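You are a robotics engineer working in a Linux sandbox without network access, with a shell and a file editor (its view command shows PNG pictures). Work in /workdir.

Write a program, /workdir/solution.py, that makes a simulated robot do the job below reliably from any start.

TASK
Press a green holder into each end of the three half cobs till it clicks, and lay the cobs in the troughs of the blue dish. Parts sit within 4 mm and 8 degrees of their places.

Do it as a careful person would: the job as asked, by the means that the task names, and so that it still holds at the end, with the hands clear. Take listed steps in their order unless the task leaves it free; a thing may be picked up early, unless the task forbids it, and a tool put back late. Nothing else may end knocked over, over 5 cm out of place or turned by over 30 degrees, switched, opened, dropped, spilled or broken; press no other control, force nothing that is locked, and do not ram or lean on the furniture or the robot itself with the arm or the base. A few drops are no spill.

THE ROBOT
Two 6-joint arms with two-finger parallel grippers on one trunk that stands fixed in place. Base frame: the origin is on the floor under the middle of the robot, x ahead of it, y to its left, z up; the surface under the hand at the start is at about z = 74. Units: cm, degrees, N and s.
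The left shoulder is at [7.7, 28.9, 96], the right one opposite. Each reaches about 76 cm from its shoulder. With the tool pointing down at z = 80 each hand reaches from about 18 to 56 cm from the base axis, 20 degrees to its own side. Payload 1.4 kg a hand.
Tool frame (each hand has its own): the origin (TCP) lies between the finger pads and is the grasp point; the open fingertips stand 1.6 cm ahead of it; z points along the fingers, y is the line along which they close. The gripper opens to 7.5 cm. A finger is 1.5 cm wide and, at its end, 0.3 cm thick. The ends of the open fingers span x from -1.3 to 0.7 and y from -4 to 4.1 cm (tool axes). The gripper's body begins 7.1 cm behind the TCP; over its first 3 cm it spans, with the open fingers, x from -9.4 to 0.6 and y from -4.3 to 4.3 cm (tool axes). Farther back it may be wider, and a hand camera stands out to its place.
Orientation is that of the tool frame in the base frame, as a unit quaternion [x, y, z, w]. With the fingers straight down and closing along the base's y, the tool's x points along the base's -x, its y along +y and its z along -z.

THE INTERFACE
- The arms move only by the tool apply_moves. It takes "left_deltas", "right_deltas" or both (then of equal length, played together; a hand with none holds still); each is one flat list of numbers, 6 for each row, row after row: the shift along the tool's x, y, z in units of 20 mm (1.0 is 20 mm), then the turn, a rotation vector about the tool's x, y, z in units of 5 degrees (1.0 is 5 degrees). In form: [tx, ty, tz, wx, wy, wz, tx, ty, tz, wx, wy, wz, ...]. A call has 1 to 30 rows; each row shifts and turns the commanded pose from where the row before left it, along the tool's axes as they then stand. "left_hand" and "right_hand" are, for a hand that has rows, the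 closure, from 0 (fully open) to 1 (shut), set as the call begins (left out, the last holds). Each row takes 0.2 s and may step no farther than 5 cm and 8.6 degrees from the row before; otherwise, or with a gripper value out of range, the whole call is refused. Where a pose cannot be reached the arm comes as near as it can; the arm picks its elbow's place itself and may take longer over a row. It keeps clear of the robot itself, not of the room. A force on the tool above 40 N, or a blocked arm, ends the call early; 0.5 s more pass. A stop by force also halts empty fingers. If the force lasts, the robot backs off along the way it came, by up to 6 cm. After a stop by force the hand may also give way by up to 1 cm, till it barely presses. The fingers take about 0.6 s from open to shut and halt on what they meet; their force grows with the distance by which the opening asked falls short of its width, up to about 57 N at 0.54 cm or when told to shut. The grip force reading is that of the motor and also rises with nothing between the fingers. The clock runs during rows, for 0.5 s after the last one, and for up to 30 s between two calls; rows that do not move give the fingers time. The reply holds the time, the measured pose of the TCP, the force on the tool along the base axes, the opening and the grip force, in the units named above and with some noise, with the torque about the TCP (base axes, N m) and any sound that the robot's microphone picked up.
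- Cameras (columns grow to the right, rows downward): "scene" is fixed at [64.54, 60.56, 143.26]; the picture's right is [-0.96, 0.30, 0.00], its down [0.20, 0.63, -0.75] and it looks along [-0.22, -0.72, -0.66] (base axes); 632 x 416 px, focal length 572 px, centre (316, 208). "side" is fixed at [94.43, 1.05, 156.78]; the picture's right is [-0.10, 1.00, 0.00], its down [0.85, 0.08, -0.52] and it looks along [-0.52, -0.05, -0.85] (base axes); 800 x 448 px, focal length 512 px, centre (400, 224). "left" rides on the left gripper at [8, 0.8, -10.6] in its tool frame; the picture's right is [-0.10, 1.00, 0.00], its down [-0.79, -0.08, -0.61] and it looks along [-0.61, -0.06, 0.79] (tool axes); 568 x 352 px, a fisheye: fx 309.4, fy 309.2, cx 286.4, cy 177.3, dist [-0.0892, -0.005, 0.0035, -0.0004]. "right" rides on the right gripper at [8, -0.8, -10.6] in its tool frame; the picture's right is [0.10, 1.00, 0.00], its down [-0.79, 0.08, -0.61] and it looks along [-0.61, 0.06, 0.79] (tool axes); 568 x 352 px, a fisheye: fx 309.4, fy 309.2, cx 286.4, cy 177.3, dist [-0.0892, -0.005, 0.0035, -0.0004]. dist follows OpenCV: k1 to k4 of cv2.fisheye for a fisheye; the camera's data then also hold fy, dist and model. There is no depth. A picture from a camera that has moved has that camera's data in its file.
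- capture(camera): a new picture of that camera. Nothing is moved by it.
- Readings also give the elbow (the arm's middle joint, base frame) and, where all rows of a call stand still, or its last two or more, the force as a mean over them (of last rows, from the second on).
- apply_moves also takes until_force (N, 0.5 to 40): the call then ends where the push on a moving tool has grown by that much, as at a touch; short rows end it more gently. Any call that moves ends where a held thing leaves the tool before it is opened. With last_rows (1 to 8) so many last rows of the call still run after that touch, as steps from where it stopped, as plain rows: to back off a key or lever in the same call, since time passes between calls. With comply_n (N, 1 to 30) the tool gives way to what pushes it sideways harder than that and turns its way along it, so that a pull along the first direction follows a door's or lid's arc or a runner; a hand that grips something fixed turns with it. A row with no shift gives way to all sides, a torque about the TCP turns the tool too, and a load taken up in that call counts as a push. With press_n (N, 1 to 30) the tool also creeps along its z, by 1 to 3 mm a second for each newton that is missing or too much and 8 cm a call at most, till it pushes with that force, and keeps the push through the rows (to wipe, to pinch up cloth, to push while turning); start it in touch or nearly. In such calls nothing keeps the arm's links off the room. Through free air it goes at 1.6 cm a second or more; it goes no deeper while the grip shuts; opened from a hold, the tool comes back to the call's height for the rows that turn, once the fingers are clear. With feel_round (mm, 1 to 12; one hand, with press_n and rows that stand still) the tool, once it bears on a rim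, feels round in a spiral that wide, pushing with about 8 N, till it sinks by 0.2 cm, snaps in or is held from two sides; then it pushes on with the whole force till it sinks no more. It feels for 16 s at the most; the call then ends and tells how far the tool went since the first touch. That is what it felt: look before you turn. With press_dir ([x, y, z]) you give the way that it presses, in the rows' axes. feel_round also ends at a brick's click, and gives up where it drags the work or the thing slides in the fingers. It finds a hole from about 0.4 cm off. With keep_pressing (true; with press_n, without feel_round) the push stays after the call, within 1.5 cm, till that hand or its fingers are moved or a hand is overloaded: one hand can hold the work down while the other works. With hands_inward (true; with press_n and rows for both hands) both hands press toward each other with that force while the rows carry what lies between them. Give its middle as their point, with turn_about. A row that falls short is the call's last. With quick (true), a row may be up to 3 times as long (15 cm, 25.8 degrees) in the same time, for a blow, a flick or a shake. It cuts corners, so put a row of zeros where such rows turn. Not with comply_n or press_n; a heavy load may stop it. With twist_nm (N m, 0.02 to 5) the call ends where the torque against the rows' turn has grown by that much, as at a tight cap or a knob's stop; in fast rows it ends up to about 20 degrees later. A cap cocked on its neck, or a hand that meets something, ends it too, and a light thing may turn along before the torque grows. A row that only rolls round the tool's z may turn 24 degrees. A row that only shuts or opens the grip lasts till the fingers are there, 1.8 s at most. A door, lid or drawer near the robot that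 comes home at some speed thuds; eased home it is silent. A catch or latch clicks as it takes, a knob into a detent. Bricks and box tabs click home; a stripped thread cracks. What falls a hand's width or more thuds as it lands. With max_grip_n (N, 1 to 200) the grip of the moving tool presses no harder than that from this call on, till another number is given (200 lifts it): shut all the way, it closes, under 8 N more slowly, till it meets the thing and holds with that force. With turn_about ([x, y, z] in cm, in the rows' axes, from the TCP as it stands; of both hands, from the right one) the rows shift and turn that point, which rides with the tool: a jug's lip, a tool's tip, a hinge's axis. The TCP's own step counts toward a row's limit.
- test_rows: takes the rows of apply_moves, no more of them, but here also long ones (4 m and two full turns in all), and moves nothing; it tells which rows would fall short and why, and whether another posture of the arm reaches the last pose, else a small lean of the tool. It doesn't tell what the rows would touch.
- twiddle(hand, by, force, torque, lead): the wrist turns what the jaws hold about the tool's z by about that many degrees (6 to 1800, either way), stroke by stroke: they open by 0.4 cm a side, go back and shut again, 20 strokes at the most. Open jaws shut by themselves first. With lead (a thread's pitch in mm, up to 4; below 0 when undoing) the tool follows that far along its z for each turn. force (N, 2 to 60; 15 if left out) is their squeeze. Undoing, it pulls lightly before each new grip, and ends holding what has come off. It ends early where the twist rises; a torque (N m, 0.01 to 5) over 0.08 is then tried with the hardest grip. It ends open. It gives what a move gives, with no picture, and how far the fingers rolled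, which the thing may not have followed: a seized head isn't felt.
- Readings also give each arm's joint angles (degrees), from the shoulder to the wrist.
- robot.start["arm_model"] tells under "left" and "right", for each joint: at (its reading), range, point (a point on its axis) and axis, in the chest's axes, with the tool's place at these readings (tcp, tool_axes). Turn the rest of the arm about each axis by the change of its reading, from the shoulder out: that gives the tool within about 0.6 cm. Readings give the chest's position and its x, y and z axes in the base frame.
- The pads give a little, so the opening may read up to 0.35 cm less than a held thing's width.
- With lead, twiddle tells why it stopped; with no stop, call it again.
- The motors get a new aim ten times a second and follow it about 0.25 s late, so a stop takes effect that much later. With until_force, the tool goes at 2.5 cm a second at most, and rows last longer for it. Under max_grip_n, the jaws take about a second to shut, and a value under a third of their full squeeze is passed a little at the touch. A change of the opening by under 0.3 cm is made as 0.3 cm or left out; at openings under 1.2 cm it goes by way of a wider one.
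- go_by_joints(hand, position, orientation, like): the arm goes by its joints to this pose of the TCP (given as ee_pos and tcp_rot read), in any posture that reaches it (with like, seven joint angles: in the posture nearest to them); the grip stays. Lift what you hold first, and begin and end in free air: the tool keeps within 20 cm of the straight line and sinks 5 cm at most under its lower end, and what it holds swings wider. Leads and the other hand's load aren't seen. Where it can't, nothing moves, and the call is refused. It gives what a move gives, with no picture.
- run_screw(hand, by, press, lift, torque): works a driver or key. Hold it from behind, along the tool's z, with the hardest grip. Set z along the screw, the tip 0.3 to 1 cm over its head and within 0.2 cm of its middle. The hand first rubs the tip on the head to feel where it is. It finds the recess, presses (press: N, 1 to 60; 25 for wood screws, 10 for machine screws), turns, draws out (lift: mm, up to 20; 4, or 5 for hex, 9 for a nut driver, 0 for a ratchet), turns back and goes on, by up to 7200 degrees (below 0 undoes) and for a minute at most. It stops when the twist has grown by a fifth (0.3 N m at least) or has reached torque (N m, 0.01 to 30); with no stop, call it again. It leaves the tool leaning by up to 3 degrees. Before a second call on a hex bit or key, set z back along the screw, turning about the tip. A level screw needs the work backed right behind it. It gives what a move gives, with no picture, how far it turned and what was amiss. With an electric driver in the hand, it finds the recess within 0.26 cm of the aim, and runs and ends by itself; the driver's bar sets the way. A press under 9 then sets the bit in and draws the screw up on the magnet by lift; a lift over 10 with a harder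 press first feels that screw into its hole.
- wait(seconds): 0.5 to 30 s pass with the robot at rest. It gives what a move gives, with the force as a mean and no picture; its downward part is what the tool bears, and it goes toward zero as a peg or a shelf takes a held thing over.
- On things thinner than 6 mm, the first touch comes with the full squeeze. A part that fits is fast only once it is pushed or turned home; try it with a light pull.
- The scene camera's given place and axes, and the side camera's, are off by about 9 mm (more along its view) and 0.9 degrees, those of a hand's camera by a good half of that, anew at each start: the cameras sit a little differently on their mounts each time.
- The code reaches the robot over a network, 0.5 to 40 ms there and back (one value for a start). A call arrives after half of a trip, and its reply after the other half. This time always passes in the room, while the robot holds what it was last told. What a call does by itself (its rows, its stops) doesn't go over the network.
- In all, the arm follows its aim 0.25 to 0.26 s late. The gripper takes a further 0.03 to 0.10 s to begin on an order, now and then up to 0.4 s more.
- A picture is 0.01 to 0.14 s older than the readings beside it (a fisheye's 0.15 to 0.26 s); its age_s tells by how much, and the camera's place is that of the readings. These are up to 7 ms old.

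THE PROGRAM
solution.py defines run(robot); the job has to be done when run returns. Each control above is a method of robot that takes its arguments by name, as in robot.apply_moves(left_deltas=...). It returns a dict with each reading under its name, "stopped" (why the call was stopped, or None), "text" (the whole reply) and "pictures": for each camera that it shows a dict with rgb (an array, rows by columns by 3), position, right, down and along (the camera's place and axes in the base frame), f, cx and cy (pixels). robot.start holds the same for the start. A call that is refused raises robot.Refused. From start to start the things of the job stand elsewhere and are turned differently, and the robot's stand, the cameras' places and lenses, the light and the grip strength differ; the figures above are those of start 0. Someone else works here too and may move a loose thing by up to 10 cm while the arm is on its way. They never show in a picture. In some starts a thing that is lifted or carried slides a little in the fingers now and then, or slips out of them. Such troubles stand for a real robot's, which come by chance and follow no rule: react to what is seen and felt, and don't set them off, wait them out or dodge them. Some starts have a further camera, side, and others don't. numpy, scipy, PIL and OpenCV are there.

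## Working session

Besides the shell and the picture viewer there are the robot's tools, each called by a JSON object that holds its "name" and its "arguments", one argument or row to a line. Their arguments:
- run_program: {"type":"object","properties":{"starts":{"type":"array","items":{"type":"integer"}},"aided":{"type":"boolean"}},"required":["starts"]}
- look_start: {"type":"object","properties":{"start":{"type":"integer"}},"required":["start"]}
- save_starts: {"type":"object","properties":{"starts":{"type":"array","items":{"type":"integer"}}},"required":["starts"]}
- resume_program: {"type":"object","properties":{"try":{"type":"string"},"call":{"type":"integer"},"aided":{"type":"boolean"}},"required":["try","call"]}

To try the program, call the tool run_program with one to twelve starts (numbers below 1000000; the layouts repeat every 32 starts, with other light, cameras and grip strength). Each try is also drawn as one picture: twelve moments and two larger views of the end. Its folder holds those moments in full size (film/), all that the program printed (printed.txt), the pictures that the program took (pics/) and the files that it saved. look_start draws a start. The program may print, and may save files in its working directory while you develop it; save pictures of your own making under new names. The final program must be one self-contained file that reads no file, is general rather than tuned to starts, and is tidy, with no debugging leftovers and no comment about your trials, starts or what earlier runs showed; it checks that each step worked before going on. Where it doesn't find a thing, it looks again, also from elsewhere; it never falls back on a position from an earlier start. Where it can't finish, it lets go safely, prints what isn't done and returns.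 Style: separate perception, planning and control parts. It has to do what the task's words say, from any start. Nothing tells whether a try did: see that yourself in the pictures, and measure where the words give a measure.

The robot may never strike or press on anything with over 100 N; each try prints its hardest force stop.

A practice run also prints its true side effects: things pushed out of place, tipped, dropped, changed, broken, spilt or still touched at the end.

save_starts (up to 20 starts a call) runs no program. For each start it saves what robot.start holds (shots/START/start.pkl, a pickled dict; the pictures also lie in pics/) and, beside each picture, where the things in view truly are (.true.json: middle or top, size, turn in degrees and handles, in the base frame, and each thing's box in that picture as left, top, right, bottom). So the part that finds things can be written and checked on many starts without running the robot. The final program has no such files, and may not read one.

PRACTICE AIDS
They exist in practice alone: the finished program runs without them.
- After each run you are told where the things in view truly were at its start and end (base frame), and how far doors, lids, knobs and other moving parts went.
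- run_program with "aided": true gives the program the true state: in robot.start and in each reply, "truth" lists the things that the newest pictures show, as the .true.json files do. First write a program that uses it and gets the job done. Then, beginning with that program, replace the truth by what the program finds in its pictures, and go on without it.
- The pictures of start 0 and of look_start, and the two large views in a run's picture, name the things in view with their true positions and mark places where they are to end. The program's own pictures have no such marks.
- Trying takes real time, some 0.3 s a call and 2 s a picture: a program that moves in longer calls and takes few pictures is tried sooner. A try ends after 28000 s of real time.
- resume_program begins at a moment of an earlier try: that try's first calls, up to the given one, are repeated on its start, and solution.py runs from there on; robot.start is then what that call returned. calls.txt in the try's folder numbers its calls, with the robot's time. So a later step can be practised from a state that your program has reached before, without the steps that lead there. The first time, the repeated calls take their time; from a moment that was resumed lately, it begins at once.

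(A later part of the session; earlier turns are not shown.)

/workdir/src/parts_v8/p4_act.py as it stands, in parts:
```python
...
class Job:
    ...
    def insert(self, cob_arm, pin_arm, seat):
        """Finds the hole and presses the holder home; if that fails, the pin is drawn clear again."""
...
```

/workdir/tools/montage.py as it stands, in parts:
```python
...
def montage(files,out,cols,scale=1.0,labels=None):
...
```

```bash
cd /workdir && python3 - <<'P'
import sys;sys.path.insert(0,'tools')
from montage import montage
d='runs/034_start1050/pics/'
montage([d+n+'.png' for n in '466_right 468_right 470_right 472_right 475_right 477_right 479_right 481_right 483_right 486_right 488_right 492_right 493_left 494_right 495_scene 499_scene 502_right 504_right 537_right 614_scene'.split()],'/tmp/m3.png',4,.72)
P
cat parts/p2_see.py | sed -n 330,777p
```

```text
    def attach(self, thing, arm):
        """Notes that the arm's fingers have centred a thing between them; a holder that seems thick lay on an edge."""
        held = inverse(arm.tool()) @ thing.place()
        axis, across = unit(held[:3, X] * (1, 0, 1)), np.array([0, np.sign(held[Y, Y]), 0])
        pose = shift(held[X, 3], 0, held[Z, 3])
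        pose[:3, :3] = np.c_[axis, across, np.cross(axis, across)]
        if thing.kind is HOLDER and arm.opening > 2 * HOLDER.half_size[Y] + .1:
            pose = pose @ rot(X, np.pi / 4)
        thing.pose.value, thing.arm, arm.load = pose, arm, thing
        thing.gripped, thing.width, thing.presses = pose, arm.opening, 0
        self.filter.loosen(thing.pose, GRIPPED_SPREAD, 0)

    def detach(self, arm):
        thing, arm.load = arm.load, None
        self.put(thing, thing.place())
        return thing

    def join(self, cob, end, seat, arm):
        """Notes that the holder in an arm's hand now sits in the cob."""
        cob.holders[end], cob.presses = seat, 0
        self.things.remove(arm.load)
        arm.load = None

    def turn_round(self, cob):
        """Swaps the names of a cob's ends."""
        cob.holders = {-end: rot(Z, np.pi) @ seat for end, seat in cob.holders.items()}
        self.put(cob, cob.place() @ rot(Z, np.pi))

    def unsettle(self, thing):
        """Allows that a lying thing may have moved a little; the dish and what it holds move least."""
        self.filter.loosen(thing.pose, NUDGED_SPREAD / (3 if self.over_dish(thing.place()) else 1))

    def reconsider(self, allowance):
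        """Lets the next pictures place dish and cobs anew, and tell whether the cobs lie as near as this."""
        for thing in self.loose(DISH) + self.loose(COB):
            self.filter.loosen(thing.pose, NUDGED_SPREAD)
            thing.allowance = allowance

    def lose(self, thing):
        if thing.arm:
            self.detach(thing.arm)
        if thing in self.things:
            self.things.remove(thing)
            self.missing.append(thing)

    # ---- refining it by a picture

    def place_robot(self, picture):
        """Puts camera and arms where they were for a picture; returns (place, slopes) of the camera and the tools."""
        tools = {}
        for arm, (readings, opening) in picture.postures.items():
            joints = readings + arm.error(readings)
            frames = arm.frames(joints)
            slopes = np.zeros((6, len(self.filter.covariance)))
            slopes[:, arm.root.slot] = adjoint(arm.root.value)
            slopes[:, arm.zero.slot] = slopes[:, arm.play.slot] = joint_twists(frames)
            tools[arm.name] = frames[-1], slopes
            picture.robot[arm] = arm.bodies(joints, opening)
        camera = self.filter.chain(*tools.get(picture.camera, (np.eye(4), None)), self.cameras[picture.camera])
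        picture.pose = camera[0]
        return camera, tools

    def placed(self, tools):
        """The place and slopes of each thing, given those of the tools."""
        return {thing: self.filter.chain(*(tools[thing.arm.name] if thing.arm else (np.eye(4), None)), thing.pose)
                for thing in self.things}

    def screen(self, picture, placed, thing, skip=None):
        """The bodies that may hide a part of a thing: robot and other parts, but not the hand that holds it close."""
        bodies = [body for arm, some in picture.robot.items() for body in some
                  if not (arm is thing.arm and picture.is_close_up(thing))]
        others = [other for other in self.things if other is not self.dish or not self.over_dish(placed[thing][0])]
        return bodies + [(kind.solids[0], placed[other][0] @ local) for other in others
                         for k, (kind, local) in enumerate(other.parts()) if (other, k) != (thing, skip)]

    def marks(self, picture, tools):
        """The outlines that a picture may show: (thing, kind, place, slopes, bodies that may hide it)."""
        placed = self.placed(tools)
        for thing, (place, slopes) in placed.items():
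            for k, (kind, local) in enumerate(thing.parts()[:1 if picture.is_close_up(thing) else None]):
                yield thing, kind, place @ local, slopes, self.screen(picture, placed, thing, k)
        for arm, (_, opening) in picture.postures.items():
            if arm.name == picture.camera and not arm.load and opening > 2.5:
                for side in (-1, 1):
                    place = tools[arm.name][0] @ shift(y=side * opening / 2) @ np.diag([1., side, 1, 1])
                    yield None, FINGERTIP, place, tools[arm.name][1], []

    def seat_camera(self, picture):
        """Finds where a hand's camera sits: by where the open fingertips stand out best, then by their edges."""
        shifts = grid(*[np.arange(-most, most, step) for most, step in ((1.4, .1), (1.4, .1), (3, .2))])
        contrast = -.01 * np.linalg.norm(shifts, axis=1)
        for _, kind, place, _, _ in self.marks(picture, self.place_robot(picture)[1]):
            local, _, normals, _ = picture.contour(kind, place)
            used = on_outline(kind, local)
            pixels = picture.project(transform(inverse(picture.pose) @ place, local[used]) - shifts[:, None])
            inside, outside = (sample(picture.light, pixels + 2 * k * normals[used]) for k in (-1, 1))
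            contrast += np.log(outside / inside).clip(-.6, .6).sum(1)
        mount = self.cameras[picture.camera]
        mount.value = mount.value @ shift(*shifts[contrast.argmax()])
        self.filter.update(lambda shrink: self.evidence(picture, [], shrink, {}, set()), SHRINKING[-2:] * 2)

    def turn_wrist(self, arm, picture):
        """A first guess of how a wrist's readings err: the angles that put the blue of a picture on the dish."""
        errors = np.radians(grid([0], [0], [0], *[np.arange(-15, 16, 1.5)] * 3))
        points = grid(np.arange(-12, 13, 1.6), np.arange(-15.2, 16, 1.6), [.5])
        weights = np.where((abs(points) < DISH.half_size).all(1), 1, -1)
        readings = picture.postures[arm][0]
        cameras = arm.tool(readings + arm.error(readings) + errors) @ self.cameras[arm.name].value
        pixels = picture.project(transform(inverse(cameras) @ self.dish.place(), points))
        blue = picture.shows(DISH, pixels) & picture.within(pixels)
        score = blue @ weights - ((errors / ZERO_SPREAD) ** 2).sum(1) / 2
        arm.zero.value = arm.zero.value + errors[score.argmax()]

    def find_holes(self, picture):
        """(cob, end, pixel) for the open holes of held cobs that the picture shows from near by."""
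        placed = self.placed(self.place_robot(picture)[1])
        eye, holes = picture.pose[:3, 3], []
        for cob, end in itertools.product([thing for thing in placed if thing.arm and thing.kind is COB], (-1, 1)):
            face = placed[cob][0] @ mouth(end)
            point, ray = face[None, :3, 3], face[:3, 3] - eye
            if (end not in cob.holders and np.linalg.norm(ray) < 30 and unit(ray) @ face[:3, X] > .4
                    and picture.within(picture.pixels(point))[0]
                    and not hidden(eye, point, self.screen(picture, placed, cob, 0), 0)[0]):
                holes.append((cob, end, picture.dark_spot(face)))
        return [hole for hole in holes if hole[2] is not None]

    def trace(self, picture, kind, place, slopes, screen, roughness, shrink):
        """Finds a thing's edges near its expected outline; None if too little of that is in view."""
        contour = picture.contour(kind, place)
        if contour is None:
            return None
        local, pixels, normals, length = contour
        points = transform(place, local)
        visible = picture.within(pixels) & on_outline(kind, local)
        if visible.sum() >= 4:
            visible[visible] = ~hidden(picture.pose[:3, 3], points[visible], screen, .12 if shrink < .3 else .3)
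        if visible.sum() < 4:
            return None
        points, pixels, normals = points[visible], pixels[visible], normals[visible]
        gradient = (picture.gradients(points) * normals[:, None]).sum(-1)
        rows = np.c_[gradient, np.cross(points, gradient)] @ slopes
        tolerance = max(1.5, roughness * np.linalg.norm(gradient, axis=1).mean())
        doubt = np.sqrt(((rows @ self.filter.covariance) * rows).sum(1).max())
        reach = round(max(2 * tolerance, shrink * min(3 * doubt, .1 * length, 40)))
        offsets, found = picture.edges(kind, pixels, normals, reach)
        receding = gradient @ (place[:3, 3] - picture.pose[:3, 3])
        return Edges(rows[found], offsets[found], receding[found], reach, len(points),
                     (abs(offsets[found]) < tolerance).sum())

    def age(self, picture):
        """The play in a joint is another one the farther the arm has moved since the last picture."""
        for arm, (readings, _) in picture.postures.items():
            keep = np.exp(-np.linalg.norm(readings - self.seen_at[arm]) / .5)
            arm.play.value = arm.play.value * keep
            self.filter.loosen(arm.play, PLAY_SPREAD * np.sqrt(1.01 - keep ** 2), keep)
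            self.seen_at[arm] = readings

    def evidence(self, picture, holes, shrink, tally, doubted):
        """Yields (rows, weights, offsets) of what a picture shows, and tallies the edges matched for each thing."""
        (_, camera_slopes), tools = self.place_robot(picture)
        tally.clear()
        for thing, kind, place, slopes, screen in self.marks(picture, tools):
            roughness = (ROUGHNESS if thing and thing.arm else LYING_ROUGHNESS).get(kind, 0)
            edges = self.trace(picture, kind, place, slopes - camera_slopes, screen, roughness, shrink)
            if edges:
                tally[thing] = tally.get(thing, 0) + np.array([edges.matched, edges.visible])
                if thing not in doubted and len(edges.offsets) >= 4:
                    yield edges.rows, edges.weights(picture.is_close_up(thing)), edges.offsets
        placed = self.placed(tools)
        for cob, end, pixel in holes:
            place, slopes = placed[cob]
            point = (place @ mouth(end))[None, :3, 3]
            gradient = picture.gradients(point)[0].T
            yield (np.c_[gradient, np.cross(point, gradient)] @ (slopes - camera_slopes),
                   np.eye(2) / (HOLE_NOISE * np.linalg.norm(gradient[0])) ** 2, pixel - picture.pixels(point)[0])

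    def observe(self, picture):
        """Refines everything by a picture, and notes which things it confirms."""
        self.age(picture)
        holes, tally, doubted = self.find_holes(picture), {}, set()
        saved = self.filter.save()
        for _ in range(2):
            self.filter.restore(saved)
            self.filter.update(lambda shrink: self.evidence(picture, holes, shrink, tally, doubted), SHRINKING)
            wrong = {thing for thing, (matched, visible) in tally.items() if matched < .4 * visible and thing}
            if wrong <= doubted:
                break
            doubted |= wrong
        self.place_robot(picture)
        for thing in self.things:
            matched, visible = tally.get(thing, (0, 0))
            thing.match = matched / visible if visible >= 8 else np.nan
            if thing.match > .55:
                thing.misses = 0
                if thing.kind is HOLDER and thing.arm is None:
                    self.find_pin(picture, thing)
            elif thing.match < .3:
                thing.misses += 1

    @staticmethod
    def follow_slide(cob):
        """Puts a held cob as far beyond the fingertips as their opening tells."""
        across = np.cross(cob.pose.value[:3, X], (0, 1, 0))
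        outward = unit(across * np.sign(across[Z]))
        beyond = np.sqrt(cob.width ** 2 - cob.arm.opening ** 2) / 2
        cob.pose.value = shift(*(beyond - (cob.pose.value[:3, 3] - TIP) @ outward) * outward) @ cob.pose.value

    def observe_load(self, picture, thing):
        """The same, but gives up the known place of a thing in the hand if it has clearly slid."""
        self.age(picture)
        if thing.kind is COB and thing.arm.holds_by_tips():
            self.follow_slide(thing)
        saved, before = self.save(), thing.pose.value
        self.filter.loosen(thing.pose, SLIDING_SPREAD)
        self.observe(picture)
        slide, whole = (to_step(inverse(pose) @ thing.pose.value) for pose in (before, thing.gripped))
        slight = np.linalg.norm(slide[:3]) < .2 and np.linalg.norm(slide[3:]) < 4 * DEG
        if slight or np.linalg.norm(whole[3:]) > LARGEST_SWIVEL[thing.kind] and not thing.match > .92:
            self.restore(saved)
            self.observe(picture)

    def save(self):
        return self.filter.save(), {thing: (thing.misses, thing.pin_votes) for thing in self.things}

    def restore(self, saved):
        """Takes back what pictures have told since the state was saved."""
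        self.filter.restore(saved[0])
        for thing, counts in saved[1].items():
            thing.misses, thing.pin_votes = counts

    def find_pin(self, picture, holder):
        """Weighs on which end of a holder the picture shows the pin, and turns the holder round if need be."""
        screen = [body for bodies in picture.robot.values() for body in bodies] + [(HOLDER.solids[0], holder.place())]
        screen += [body for thing in self.things for body in thing.bodies()
                   if thing is not holder and not (thing is self.dish and self.over_dish(holder.place()))]
        contrast = {}
        for end in (-1, 1):
            points = transform(holder.place(), grid(end * np.linspace(2.2, 3.6, 9), [0], [0]))
            pixels = picture.pixels(points)
            if (picture.within(pixels).all() and np.linalg.norm(pixels[-1] - pixels[0]) > 5
                    and not hidden(picture.pose[:3, 3], points, screen, .15).any()):
                contrast[end] = picture.thin_line(points)
        holder.pin_votes += sum(end * (value - .04) for end, value in contrast.items())
        if holder.pin_votes < 0:
            holder.pin_votes *= -1
            holder.pose.value = holder.pose.value @ rot(Z, np.pi)
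            self.filter.loosen(holder.pose, spread((.15, .15, .01), (.05, .05, 3)), 0)

    # ---- finding things

    def colour_share(self, kind, pictures, points):
        """For each point, the share of the pictures that could show it which have the kind's colour there.

        Cobs may lie in the dish, so their colour speaks for the dish too.
        """
        coloured, views = np.zeros(len(points)), np.zeros(len(points))
        covering = [thing for thing in self.things if thing is not self.dish and (thing.arm or kind is not DISH)]
        for picture in pictures:
            pixels = picture.pixels(points)
            seen = np.flatnonzero(picture.within(pixels))
            placed = self.placed(self.place_robot(picture)[1])
            screen = [body for thing in covering for body in thing.bodies(placed[thing][0])]
            screen += [body for bodies in picture.robot.values() for body in bodies]
            seen = seen[~hidden(picture.pose[:3, 3], points[seen], screen, .3)]
            views[seen] += 1
            coloured[seen] += picture.shows(kind, pixels[seen]) + .6 * (kind is DISH) * picture.shows(COB, pixels[seen])
        return coloured / (views + .2)

    def search(self, kind, pictures):
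        """Poses on the table, best first, at which the pictures agree on something of the kind's colour and size."""
        cell = .5 if kind is DISH else .3
        middle, half = ((45, 0), 80) if kind is DISH else (self.dish.place()[:2, 3], 45)
        xs, ys = (np.arange(centre - half, centre + half, cell) for centre in middle)
        points = np.stack(np.broadcast_arrays(xs[:, None], ys, TABLE + kind.half_size[Z]), -1)
        share = np.zeros(points.shape[:2], np.float32)
        near = self.outside(points, self.patch) < ROAMING if self.all_seen else share == 0
        share[near] = self.colour_share(kind, pictures, points[near])
        size, rim = np.array(kind.half_size[:2]), .3 * kind.half_size[Y] + .5
        steps = np.arange(1, (np.linalg.norm(size) + rim) / cell + 2) * cell
        steps = np.r_[-steps[::-1], 0, steps]
        turns = np.arange(0, 180, 6) * DEG
        scores = []
        for turn in turns:
            local = np.stack(np.meshgrid(steps, steps, indexing='ij'), -1) @ rot(Z, turn)[:2, :2]
            beyond = (abs(local) - size).max(-1)
            inside, around = beyond < -.2, (beyond > .3) & (beyond < rim + .3)
            scores.append(cv2.filter2D(share, -1, inside / inside.sum() - around / around.sum()))
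        score, turn = np.max(scores, 0), turns[np.argmax(scores, 0)]
        poses = []
        for _ in range(kind.count + 3):
            best = np.unravel_index(score.argmax(), score.shape)
            if score[best] < .35:
                break
            poses.append(shift(*points[best]) @ rot(Z, turn[best]))
            local = transform(inverse(poses[-1]), points)[..., :2]
            score[(abs(local) < size + .8 * size.min()).all(-1)] = 0
        return poses

    def lacks(self, kind):
        return [thing for thing in self.missing if thing.kind is kind]

    def take_up(self, kind, place, pictures):
        """Supposes that a missing thing, the one that was last nearest, lies at this place."""
        thing = min(self.lacks(kind), key=lambda thing: np.linalg.norm(thing.place()[:3, 3] - place[:3, 3]))
        if len(thing.holders) == 1:
            handle = transform(*thing.holders.values(), grid((-1, 0, 1), [0], [0]))
            place = max((place, place @ rot(Z, np.pi)),
                        key=lambda pose: self.colour_share(HOLDER, pictures, transform(pose, handle)).sum())
        elif place[:3, X] @ thing.place()[:3, X] < 0:
            place = place @ rot(Z, np.pi)
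        self.put(thing, place)
        thing.pin_votes, thing.pin_looks = 0.0, 0
        self.missing.remove(thing)
        self.things.append(thing)
        return thing

    def support(self, place, pictures):
        """How well the pictures would bear out the missing dish at about this place."""
        saved, matches = self.save(), []
        self.take_up(DISH, place, pictures)
        for picture in pictures:
            self.observe(picture)
            matches.append(self.dish.match)
        self.lose(self.dish)
        self.restore(saved)
        return np.nansum(np.array(matches) - .4)

    def find(self, pictures, kinds=(DISH, COB, HOLDER)):
        """Takes up those missing things whose colour and edges the pictures show."""
        for kind in kinds:
            places = self.search(kind, pictures) if self.lacks(kind) else []
            if kind is DISH and self.lacks(kind):
                places += [self.dish.place()] * self.all_seen
                places = sorted(places, key=lambda place: self.support(place, pictures))[-1:]
            while places and self.lacks(kind):
                supposed = [self.take_up(kind, places.pop(0), pictures) for _ in self.lacks(kind)[:len(places)]]
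                values, covariance = self.filter.save()
                misses = {thing: thing.misses for thing in self.things}
                self.confirm(pictures, supposed)
                for thing, count in misses.items():
                    thing.misses = min(thing.misses, count)
                if set(supposed) & set(self.things):
                    values = self.filter.save()[0]
                self.filter.restore((values, covariance))

    def confirm(self, pictures, things):
        """Refines everything by the pictures, drops those things that they do not bear out; gives the matches."""
        matches = []
        for picture in pictures:
            self.observe(picture)
            matches.append([thing.match for thing in things])
        for thing, values in zip(things, np.transpose(matches)):
            if (values > .55).sum() <= (values < .3).sum():
                self.lose(thing)
        for thing in things[::-1]:
            if thing in self.things and self.is_double(thing):
                self.lose(thing)
        return np.array(matches)

    def is_double(self, thing):
        """Whether a thing's middle lies inside another of its kind."""
        others = [(kind.solids[0], other.place() @ local) for other in self.things if other is not thing
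                  for kind, local in other.parts() if kind is thing.kind]
        return clearance(np.r_[thing.place()[:3, 3], 0][None], others) < .4

    def refit(self, pictures):
        """Fits everything anew, from its present value; True if the things bear out what both hands' cameras show."""
        self.filter.covariance = self.prior[1].copy()
        matches = self.confirm(pictures, list(self.things))
        shares = [matches[[picture.camera == arm.name for picture in pictures]] for arm in self.arms]
        return all((share > .7).sum() > 3 * (share <= .7).sum() for share in shares)

    def forget(self):
        for thing in list(self.things):
            self.lose(thing)
        self.filter.restore(self.prior)
        self.footprints, self.all_seen = self.footprints[:0], False

    # ---- the room

    @staticmethod
    def outside(points, region):
        """How far points lie outside a convex region of the floor plan; negative inside."""
        return (points[..., :2] @ region[:, :2].T + region[:, 2]).max(-1)

    def dish_ahead(self):
        """The dish's pose on the table, turned so that its y points away from the robot."""
        dish = self.dish.place()
        return shift(*dish[:2, 3], TABLE) @ rot(Z, heading(dish) + (0 if dish[:2, Y] @ dish[:2, 3] > 0 else np.pi))

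    def around_dish(self):
        """Points of the table from whose views all of the parts can be seen."""
        return list(transform(self.dish_ahead(), np.array([(0, -4, 0), (-15, -12, 0), (-16, 3, 0), (0, -12, 0),
                                                           (16, 3, 0), (16, -12, 0), (0, 0, 0)], float)))

    def patch_points(self, step):
        low, high = self.footprints.min(0), self.footprints.max(0)
        points = grid(np.arange(low[X], high[X], step), np.arange(low[Y], high[Y], step))
        return points[self.outside(points, self.patch) < -2]

    def map_patch(self):
        """The table surely spans the places where things have lain; the arms stay near that patch and the robot."""
        lying = balls_of([body for thing in self.things if thing.arm is None for body in thing.bodies()])
        rim = lathe([(0, 1)], 8)[:, 1:]
        points = np.r_[self.footprints, (lying[:, None, :2] + rim * lying[:, None, 3:]).reshape(-1, 2)]
        hull = ConvexHull(points)
        self.footprints, self.patch = points[hull.vertices], hull.equations
        self.all_seen |= not self.missing
        around = (self.footprints[:, None] + 13 * rim).reshape(-1, 2)
        self.fence = ConvexHull(np.r_[around, grid((-25, 40), (-52, 52))]).equations

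    def find_leaflet(self, pictures):
        """Walls off the leaflet that leans back behind the dish, at the plane on which the pictures agree best."""
        base = self.dish_ahead()
        options = grid(np.arange(11.5, 21, .5), np.arange(-14, 15, 2) * DEG)
        feet = base @ shift(y=options[:, 0]) @ rot(Z, options[:, 1])
        sheet = transform(feet @ rot(X, -LEAFLET_LEAN), grid(np.arange(-17, 17, .8), [0], np.arange(2, 22, .8)))
        middle = sheet[len(sheet) // 2]
        total, squares, views = np.zeros((3,) + sheet.shape[:2])
        for picture in pictures:
            screen = [body for bodies in picture.robot.values() for body in bodies]
            seen = picture.within(picture.pixels(middle)) & ~hidden(picture.pose[:3, 3], middle, screen, 1)
            ink = cv2.GaussianBlur(np.log(picture.light), None, 1.5)
            ink = sample(ink - cv2.GaussianBlur(ink, None, 12), picture.pixels(sheet[:, seen])).clip(-.3, .3)
            total[:, seen] += ink
            squares[:, seen] += ink ** 2
            views[:, seen] += 1
        agreement = (total ** 2 - squares).sum(1) / ((squares * (views - 1)).sum(1) + 1e-6)
        self.wall_off(feet[agreement.argmax()] if agreement.max() > .25 else base @ shift(y=options[0, 0]))

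    def wall_off(self, foot):
        """Forbids the room behind the leaflet's foot, and beside it behind the farthest part."""
        lying = transform(inverse(foot), balls_of([body for thing in self.things for body in thing.bodies()]))
        self.fixtures = []
        for span in ((-80, -18), (-18, 18), (18, 80)):
            before = lying[(lying[:, X] > span[0] - 2) & (lying[:, X] < span[1] + 2)]
            back = (before[:, Y] + before[:, 3]).max(initial=-1.5) + 1
            self.fixtures.append((box(span, (0, 60), (-40, 36)), foot @ shift(y=back) @ rot(X, -LEAFLET_LEAN)))


def read_pose(reply, arm):
    """The tool's pose as the robot reports it."""
    pose = shift(*reply[arm.name + '_ee_pos'])
    pose[:3, :3] = Rotation.from_quat(reply[arm.name + '_tcp_rot']).as_matrix()
    return pose
```

View /tmp/m3.png

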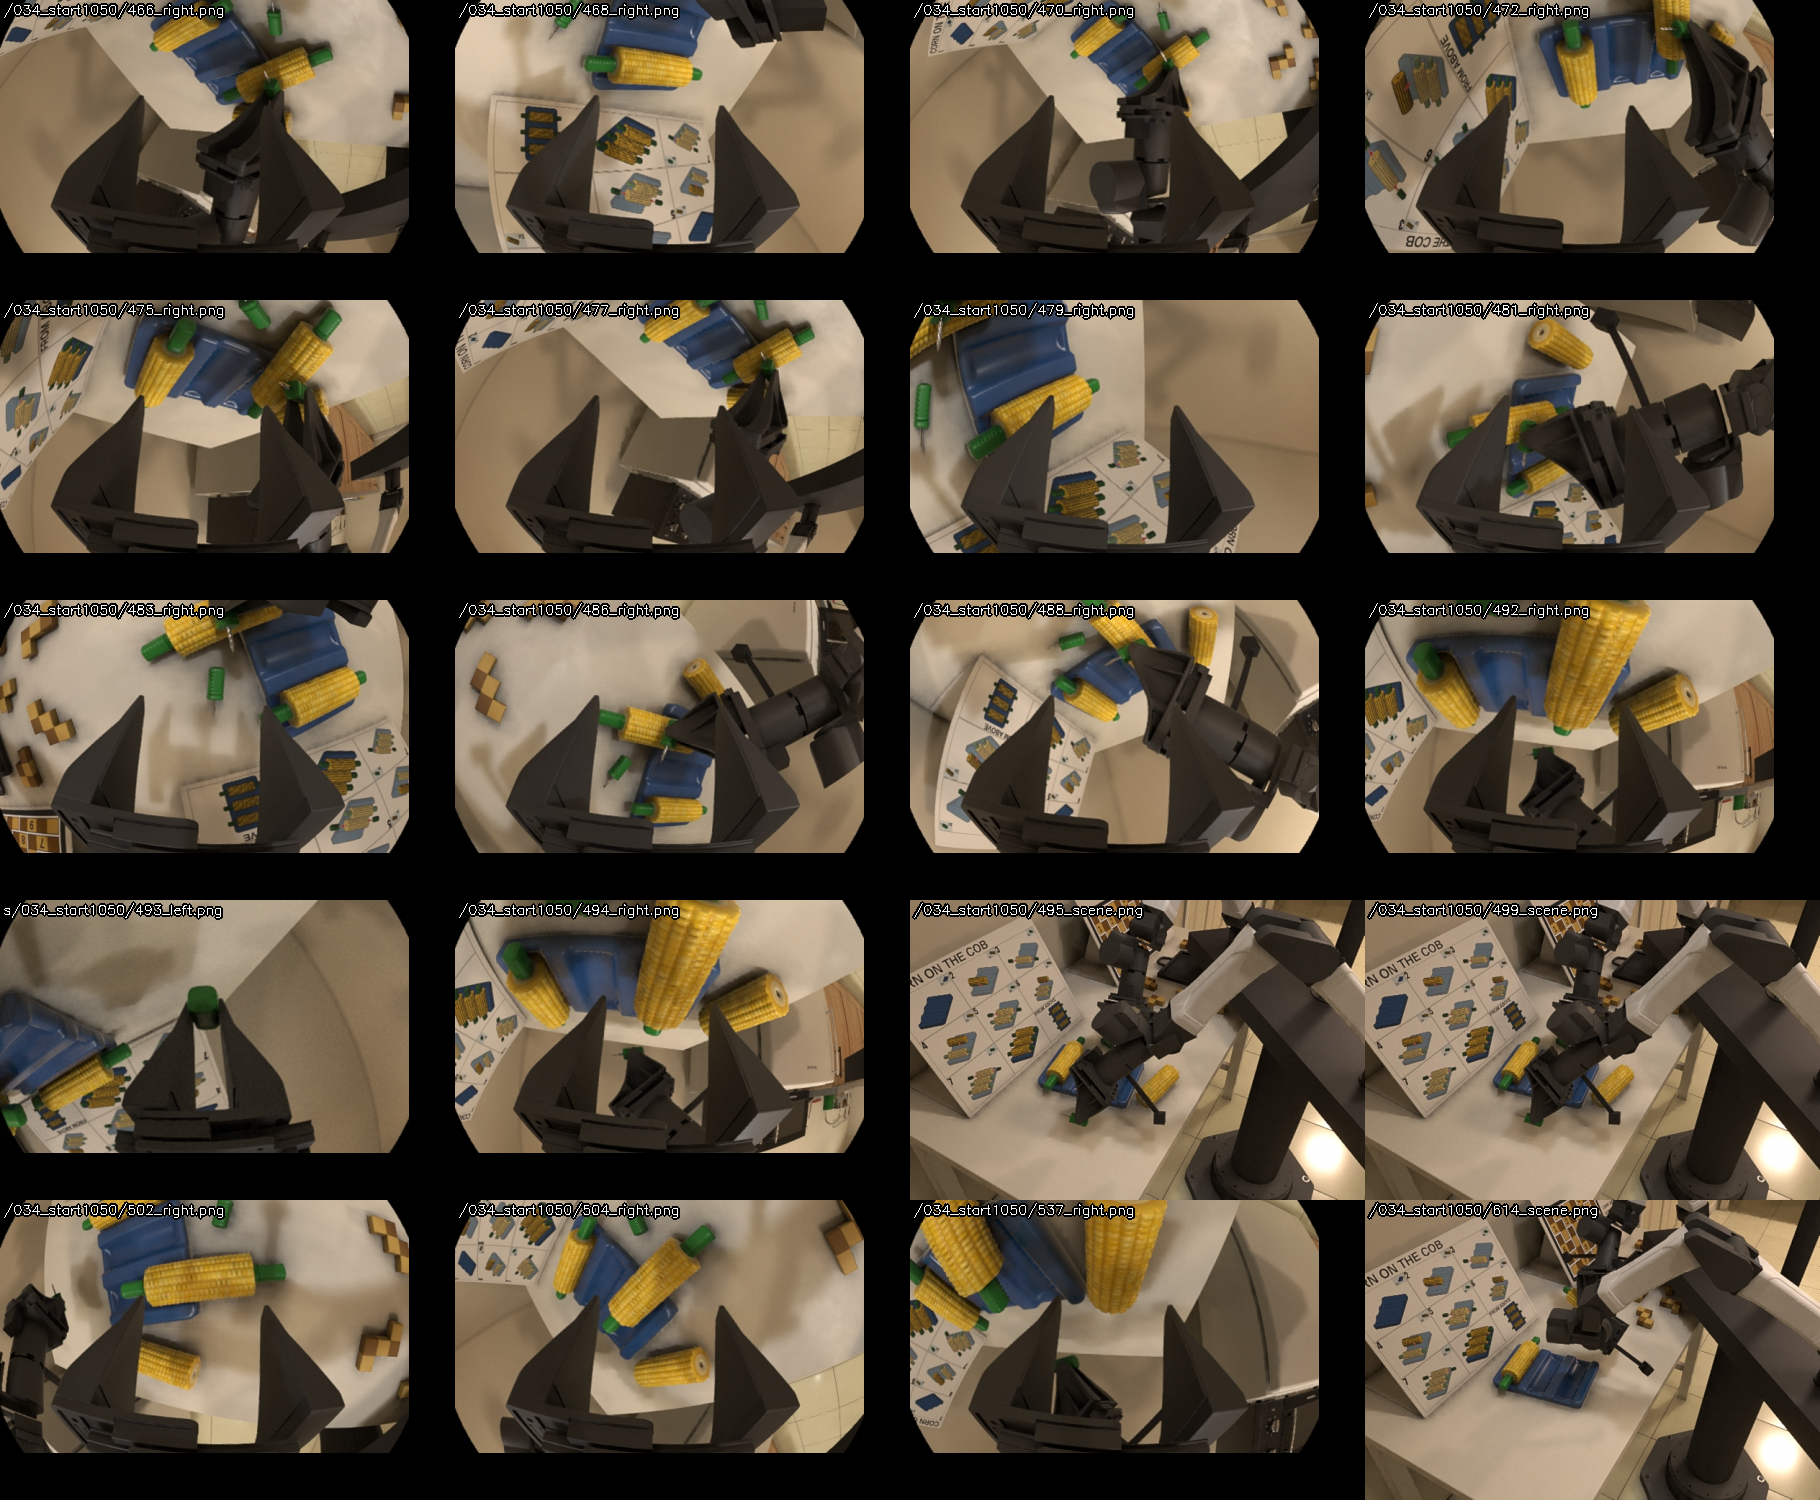

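```bash
cd /workdir && python3 - <<'P'
import sys;sys.path.insert(0,'tools')
from montage import montage
d='runs/034_start1050/pics/'
montage([d+n+'.png' for n in '513_right 521_right 528_right 532_right 534_right 537_right 544_right 548_right 549_left 551_right 552_left 574_left'.split()],'/tmp/m4.png',4,.72)
P
sed -n 1,330p parts/p2_see.py
```

```text
# ======================================================================================
# Perception: pictures, and one estimate of the things, the cameras and the arms
# ======================================================================================

FINGERTIP = Kind('fingertip', 0, 0, (),
                 np.r_[grid((-.33, .62), (0, .26), [1.55]), grid((-3.6, .62), (0, .8), [-1.8])], [])
COLOUR_LIMITS = {HOLDER: .1, COB: .3, DISH: .3, FINGERTIP: .8}
GLOSS = {DISH: .5}                      # share of that limit to which reflections may thin the colour at an edge
FRINGES = {HOLDER: .63}                 # pixels by which the colour ends short of the edge
ROUGHNESS = {HOLDER: .06, COB: .14}     # cm by which ribs and kernels leave the outline
LYING_ROUGHNESS = {HOLDER: .17, COB: .14}       # a holder may also lie on an edge
HOLE_NOISE = .04
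SHRINKING = (1, 1, .5, .25, .1, 0)      # of the search for edges, round by round
ROAMING = 14.0                          # how far beside the other parts a lost thing is looked for
LEAFLET_LEAN = 30 * DEG


def spread(lengths, degrees):
    return np.r_[np.broadcast_to(lengths, 3), np.radians(np.broadcast_to(degrees, 3))]


ROOT_SPREAD = spread((1, .4, .4), (.5, 1, .3))
ZERO_SPREAD = np.radians([.6, .8, .8, 3, 2.5, 2.5])
PLAY_SPREAD = np.radians([.1, .08, .1, .2, .15, .15])
MOUNT_SPREAD = spread((.3, .3, .7), .4)
STAND_SPREAD = spread((.5, .5, 1.2), .7)
LYING_SPREAD = spread((.6, .6, .01), (.05, .05, 7))
PROPPED_SPREAD = spread((.6, .6, .5), (.05, 4, 7))
NUDGED_SPREAD = spread((.25, .25, .01), (.05, .05, 3))
GRIPPED_SPREAD = spread((.12, .02, .1), (.05, .7, .4))
SLIDING_SPREAD = spread((.3, .01, .45), (.01, 8, .1))
LARGEST_SWIVEL = {HOLDER: 6 * DEG, COB: np.pi}  # a holder's glossy side can mirror grey, which looks like a swivel


def camera_pose(data):
    pose = shift(*data['position'])
    pose[:3, :3] = Rotation.from_matrix(np.array([data['right'], data['down'], data['along']]).T).as_matrix()
    return pose


def sample(image, pixels):
    """Interpolated values of a one-channel image at pixels (..., 2)."""
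    flat = pixels.reshape(-1, 2).astype(np.float32)
    rows = np.resize(flat, (len(flat) // 1000 + 1, 1000, 2)) if len(flat) > 1000 else flat[None]
    values = cv2.remap(image, rows, None, cv2.INTER_LINEAR, borderMode=cv2.BORDER_REPLICATE) if len(flat) else flat
    return values.ravel()[:len(flat)].reshape(pixels.shape[:-1])


class Picture:
    """A camera's picture, its lens, and for each kind of thing an image of how much of its colour is there."""

    def __init__(self, camera, data):
        self.camera = camera
        self.pose = camera_pose(data)
        self.focal = np.array([data['f'], data.get('fy', data['f'])])
        self.centre = np.array([data['cx'], data['cy']])
        self.fisheye = data['dist'] if data.get('model') == 'fisheye' else None
        self.size = np.array(data['rgb'].shape[1::-1])
        self.postures = {}      # arm -> (readings, opening) when it was taken
        self.robot = {}         # arm -> its bodies then
        red, green, blue = cv2.split(self.balanced(np.asarray(data['rgb'], np.float32)))
        self.light = green + 15
        self.colour = {HOLDER: green - np.maximum(red, blue), COB: np.minimum(red, 1.2 * green) - blue,
                       DISH: blue - red, FINGERTIP: np.float32(np.percentile(green, 80)) - green}

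    @staticmethod
    def balanced(rgb):
        """The picture with its bright, nearly grey parts made grey."""
        some = rgb[::4, ::4].reshape(-1, 3) + 1
        cast = np.log(some / some[:, 1:2])
        grey = (some[:, 1] > .45 * np.percentile(some[:, 1], 95)) & (abs(cast - (.1, 0, -.15)) < .3).all(1)
        return rgb / np.exp(np.median(cast[grey], 0)).astype(np.float32) if grey.sum() > 200 else rgb

    def is_close_up(self, thing):
        """Whether the thing is held in the hand that took the picture."""
        return bool(thing and thing.arm and thing.arm.name == self.camera)

    def project(self, points):
        """Pixels of points in the camera's frame."""
        if self.fisheye is None:
            return points[..., :2] / np.maximum(points[..., 2:], 1e-3) * self.focal + self.centre
        radius = np.hypot(points[..., X], points[..., Y]) + 1e-9
        angle = np.arctan2(radius, points[..., Z])
        bent = np.where(angle < 1.3, angle * np.polyval([*self.fisheye[::-1], 1], angle ** 2), 9)
        return points[..., :2] * (bent / radius)[..., None] * self.focal + self.centre

    def pixels(self, points):
        return self.project(transform(inverse(self.pose), points))

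    def within(self, pixels):
        inside = ((pixels > 4) & (pixels < self.size - 5)).all(-1)
        return inside if self.fisheye is None else inside & (np.linalg.norm(pixels - self.centre, axis=-1) < 285)

    def shows(self, kind, pixels):
        return sample(self.colour[kind], pixels) > COLOUR_LIMITS[kind] * sample(self.light, pixels)

    def contour(self, kind, place):
        """Points round the silhouette of a thing: in its own frame, as pixels, and their outward normals."""
        seen = inverse(self.pose) @ place
        points = transform(seen, kind.outline)
        towards = unit(points.mean(0))
        depth = points @ towards
        if depth.min() < .3 or towards[Z] < .25:
            return None
        across = unit(np.cross((0, 1, 0), towards))
        flat = np.c_[points @ across, points @ np.cross(towards, across)] / depth[:, None]
        corners = cv2.convexHull(flat.astype(np.float32), returnPoints=False)[:, 0]
        corners = kind.outline[np.r_[corners, corners[0]]]
        sides = np.linalg.norm(np.diff(self.project(transform(seen, corners)), axis=0), axis=1)
        run = np.r_[0, np.cumsum(np.minimum(sides, 400) + 1e-9)]
        count = int(np.clip(run[-1] / 4, 14, 90))
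        at = (np.arange(count) + .5) / count * run[-1]
        side = np.searchsorted(run, at) - 1
        along = corners[side + 1] - corners[side]
        local = corners[side] + along * ((at - run[side]) / np.diff(run)[side])[:, None]
        pixels = self.project(transform(seen, local))
        way = unit(self.project(transform(seen, local + 1e-3 * unit(along))) - pixels)
        return local, pixels, np.c_[way[:, 1], -way[:, 0]], run[-1]

    def edges(self, kind, pixels, normals, reach):
        """How far along each normal the kind's colour ends, and whether it does so within reach."""
        steps = np.arange(-reach - 3, reach + 3.01, .5)
        lines = pixels[:, None] + steps[:, None] * normals[:, None]
        beside = np.c_[normals[:, 1], -normals[:, 0]][:, None]
        colour = sum(sample(self.colour[kind], lines + k * beside) for k in (-1, 0, 1)) / 3
        limit = COLOUR_LIMITS[kind] * sample(self.light, lines)
        inner = (colour[:, :-12] + colour[:, 1:-11] + colour[:, 2:-10]) / 3
        outer = (colour[:, 12:] + colour[:, 11:-1] + colour[:, 10:-2]) / 3
        ends = (inner > GLOSS.get(kind, 1) * limit[:, 1:-11]) & (outer < np.minimum(.45 * inner, limit[:, 11:-1]))
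        strength = ends * (colour[:, 4:-8] - colour[:, 8:-4]) * np.exp(-.5 * (steps[6:-6] / reach) ** 2)
        best = strength.argmax(1)
        profile = np.take_along_axis(colour, best[:, None] + np.arange(13), 1)
        fall = np.maximum(-np.diff(profile), 0) ** 2
        offsets = steps[6:-6][best] + fall @ ((np.arange(12) - 5.5) / 2) / (fall.sum(1) + 1e-6)
        return offsets + FRINGES.get(kind, 0), (strength.max(1) > 0) & self.within(pixels + offsets[:, None] * normals)

    def dark_spot(self, face):
        """Pixel of the hole near the middle of a cob's end face, this pose's y-z plane; None if there is none."""
        cell, steps = .04, np.arange(-45, 46)
        across = np.stack(np.broadcast_arrays(0, steps[:, None], steps), -1) * cell
        light = sample(self.light, self.pixels(transform(face, across)))
        smooth = cv2.GaussianBlur(light, None, .06 / cell)
        circle = lathe([(0, .45 / cell)], 8)[:, 1:].round().astype(int)
        ring = np.array([np.roll(smooth, way, (0, 1)) for way in circle])
        around = np.minimum(np.sort(ring, 0)[2], np.maximum(ring[:4], ring[4:]).min(0))
        ratio = np.where(np.linalg.norm(across, axis=-1) < 1.2, smooth / around, 1)
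        best = np.unravel_index(ratio.argmin(), ratio.shape)
        if ratio[best] > .55:
            return None
        near = np.linalg.norm(across - across[best], axis=-1) < .3
        dark = np.maximum((smooth[best] + 2 * around[best]) / 3 - light, 0) * near
        return self.pixels(transform(face, np.tensordot(dark, across)[None] / dark.sum()))[0]

    def gradients(self, points):
        """How the pixels of points (n, 3) change as these move along the base's axes: (n, 3, 2)."""
        return (self.pixels(points[:, None] + 1e-3 * np.eye(3)) - self.pixels(points)[:, None]) * 1e3

    def thin_line(self, points):
        """Contrast, against both of its sides, of a pin that would lie along these points."""
        pixels = self.pixels(points)
        way = unit(pixels[-1] - pixels[0])
        across = np.array([way[1], -way[0]])
        half = max(2.2, .35 * self.focal[0] / np.linalg.norm(points[0] - self.pose[:3, 3]))
        offsets = np.array([-half, 0, half])[:, None] + np.linspace(-.5, .5, 5) * half
        left, middle, right = sample(self.light, pixels + offsets[..., None, None] * across)
        ridge = (abs(2 * middle - left - right) - abs(left - right)) / (left + right)
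        return np.clip(ridge, 0, .3).mean(1).max()


def on_outline(kind, local):
    """Leaves out where a convex outline is untrue: over the dish's notches, and where a fingertip was cut off."""
    if kind is DISH:
        from_trough = abs((local[:, Y] + TROUGH_PITCH / 2) % TROUGH_PITCH - TROUGH_PITCH / 2)
        return (local[:, Z] < 0) | (abs(local[:, X]) < 6) | (from_trough > 2.7)
    return local[:, Z] > -1.2 if kind is FINGERTIP else np.ones(len(local), bool)


@dataclass
class Edges:
    """The edges found round one outline."""
    rows: np.ndarray        # how their expected places change with the unknowns
    offsets: np.ndarray     # found less expected, in pixels
    receding: np.ndarray    # how they change if the thing moves away from the camera
    reach: int
    visible: int
    matched: int

    def weights(self, close_up):
        """Blur and light make a whole outline look a little larger or smaller; up close its size tells no distance."""
        weights = np.diag(1 / (((self.reach / 4) ** 2 + self.offsets ** 2) * .3 * max(1, len(self.offsets) / 12)))
        for mode in (np.full(len(self.offsets), .3), self.receding * close_up):
            weighted = weights @ mode
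            weights = weights - np.outer(weighted, weighted) / (mode @ weighted + 1)
        return weights


class Filter:
    """A Kalman filter over some Unknowns."""

    def __init__(self):
        self.unknowns = []
        self.covariance = np.zeros((0, 0))

    def add(self, value, deviation):
        self.unknowns.append(Unknown(value, len(self.unknowns)))
        self.covariance = np.pad(self.covariance, (0, 6))
        self.loosen(self.unknowns[-1], deviation)
        return self.unknowns[-1]

    def loosen(self, unknown, deviation, keep=1.0):
        """Adds uncertainty to an unknown, keeping the given share of what was there."""
        self.covariance[unknown.slot] *= keep
        self.covariance[:, unknown.slot] *= keep
        self.covariance[unknown.slot, unknown.slot] += np.diag(deviation ** 2)

    def chain(self, place, slopes, unknown):
        """Appends an unknown pose to a place; slopes give the place's twist for a change of the state."""
        place = place @ unknown.value
        slopes = np.zeros((6, len(self.covariance))) if slopes is None else slopes.copy()
        slopes[:, unknown.slot] += adjoint(place)
        return place, slopes

    def update(self, measure, rounds):
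        """Iterated update; measure(round) yields (rows, weights, offsets) at the present values."""
        before = [Unknown(unknown.value, k) for k, unknown in enumerate(self.unknowns)]
        step = np.zeros(len(self.covariance))
        for setting in rounds:
            information, pull = np.zeros_like(self.covariance), np.zeros_like(step)
            for rows, weights, offsets in measure(setting):
                information += rows.T @ weights @ rows
                pull += rows.T @ weights @ offsets
            after = np.linalg.solve(np.eye(len(step)) + self.covariance @ information, self.covariance)
            step = after @ (pull + information @ step)
            for unknown, old in zip(self.unknowns, before):
                unknown.value = old.changed(step[unknown.slot])
        self.covariance = (after + after.T) / 2

    def save(self):
        return [unknown.value for unknown in self.unknowns], self.covariance.copy()

    def restore(self, saved):
        self.covariance = saved[1].copy()
        for unknown, value in zip(self.unknowns, saved[0]):
            unknown.value = value


class Scene:
    """All that is known of the arms, the cameras, the things and the room."""

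    def __init__(self, start):
        self.filter = Filter()
        add = self.filter.add
        self.arms = [Arm(name, add(shift(6, 30 * side, 96), ROOT_SPREAD), add(np.zeros(6), ZERO_SPREAD),
                         add(np.zeros(6), PLAY_SPREAD)) for name, side in (('left', 1), ('right', -1))]
        self.reply = None
        self.read(start)
        self.seen_at = {arm: arm.readings for arm in self.arms}
        self.nominal_mounts = {arm.name: inverse(read_pose(start, arm)) @ camera_pose(start['pictures'][arm.name])
                               for arm in self.arms}
        self.cameras = {name: add(mount, MOUNT_SPREAD) for name, mount in self.nominal_mounts.items()}
        self.fixed = sorted(set(start['pictures']) - set(self.cameras), key=lambda name: name != 'scene')
        self.cameras.update({name: add(camera_pose(start['pictures'][name]), STAND_SPREAD) for name in self.fixed})
        self.missing = [Thing(kind, add(np.eye(4), LYING_SPREAD))
                        for kind in (DISH, COB, HOLDER) for _ in range(kind.count)]
        self.dish = self.missing[0]
        self.things = []
        self.footprints = np.zeros((0, 2))
        self.patch = self.fence = None
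        self.all_seen = False
        self.fixtures = []
        for name in self.nominal_mounts:
            self.seat_camera(self.picture(name, start['pictures'][name]))
        self.prior = self.filter.save()

    def read(self, reply):
        self.reply = reply
        for arm in self.arms:
            arm.readings = solve_joints(arm.nominal_root, read_pose(reply, arm))
            arm.opening = max(float(reply[arm.name + '_opening']), 0.0)

    def picture(self, camera, data):
        picture = Picture(camera, data)
        for arm in self.arms:
            readings = arm.readings
            if arm.name == camera:
                readings = solve_joints(arm.nominal_root, picture.pose @ inverse(self.nominal_mounts[camera]))
            picture.postures[arm] = readings, arm.opening
        self.place_robot(picture)
        return picture

    # ---- the state of the job

    def other(self, arm):
        return self.arms[arm is self.arms[0]]

    def loose(self, kind):
        return [thing for thing in self.things if thing.kind is kind and thing.arm is None]

    def troughs(self):
        return [self.dish.place() @ trough for trough in TROUGHS]

    def misfit(self, cob):
        """Distance and angle by which a cob lies off the nearest trough, which by itself centres it sideways."""
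        local = min((inverse(trough) @ cob.place() for trough in self.troughs()),
                    key=lambda pose: np.linalg.norm(pose[:3, 3]))
        return np.linalg.norm(local[:3, 3] * (1, .6, .4)), np.arccos(min(abs(local[X, X]), 1))

    def is_done(self, cob):
        distance, angle = self.misfit(cob)
        return cob.arm is None and len(cob.holders) == 2 and distance < cob.allowance and angle < 5 * DEG

    def free_troughs(self, cob):
        others = [body for thing in self.things if thing.arm is None and thing not in (cob, self.dish)
                  for body in thing.bodies()]
        return [trough for trough in self.troughs() if clearance(transform(trough, COB.solids[0].balls), others) > 0]

    def over_dish(self, place):
        return (abs((inverse(self.dish.place()) @ place)[:2, 3]) < DISH.half_size[:2]).all()

    def put(self, thing, place):
        """Notes that a thing lies at about this place: on the table, or else on the dish."""
        thing.arm, thing.misses = None, 0
        on_dish = thing is not self.dish and self.over_dish(place)
        height = TABLE + thing.kind.half_size[Z] + on_dish * (TROUGHS[0][Z, 3] + DISH.half_size[Z] - COB.half_size[Z])
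        roll = inverse(upright(place)) @ place if thing.kind is COB else np.eye(4)
        thing.holders = {end: roll @ seat for end, seat in thing.holders.items()}
        thing.pose.value = shift(*place[:2, 3], height) @ rot(Z, heading(place))
        in_trough = on_dish and thing.kind is COB and np.less(self.misfit(thing), (.6, 10 * DEG)).all()
        self.filter.loosen(thing.pose, PROPPED_SPREAD if on_dish and not in_trough else LYING_SPREAD, 0)
```

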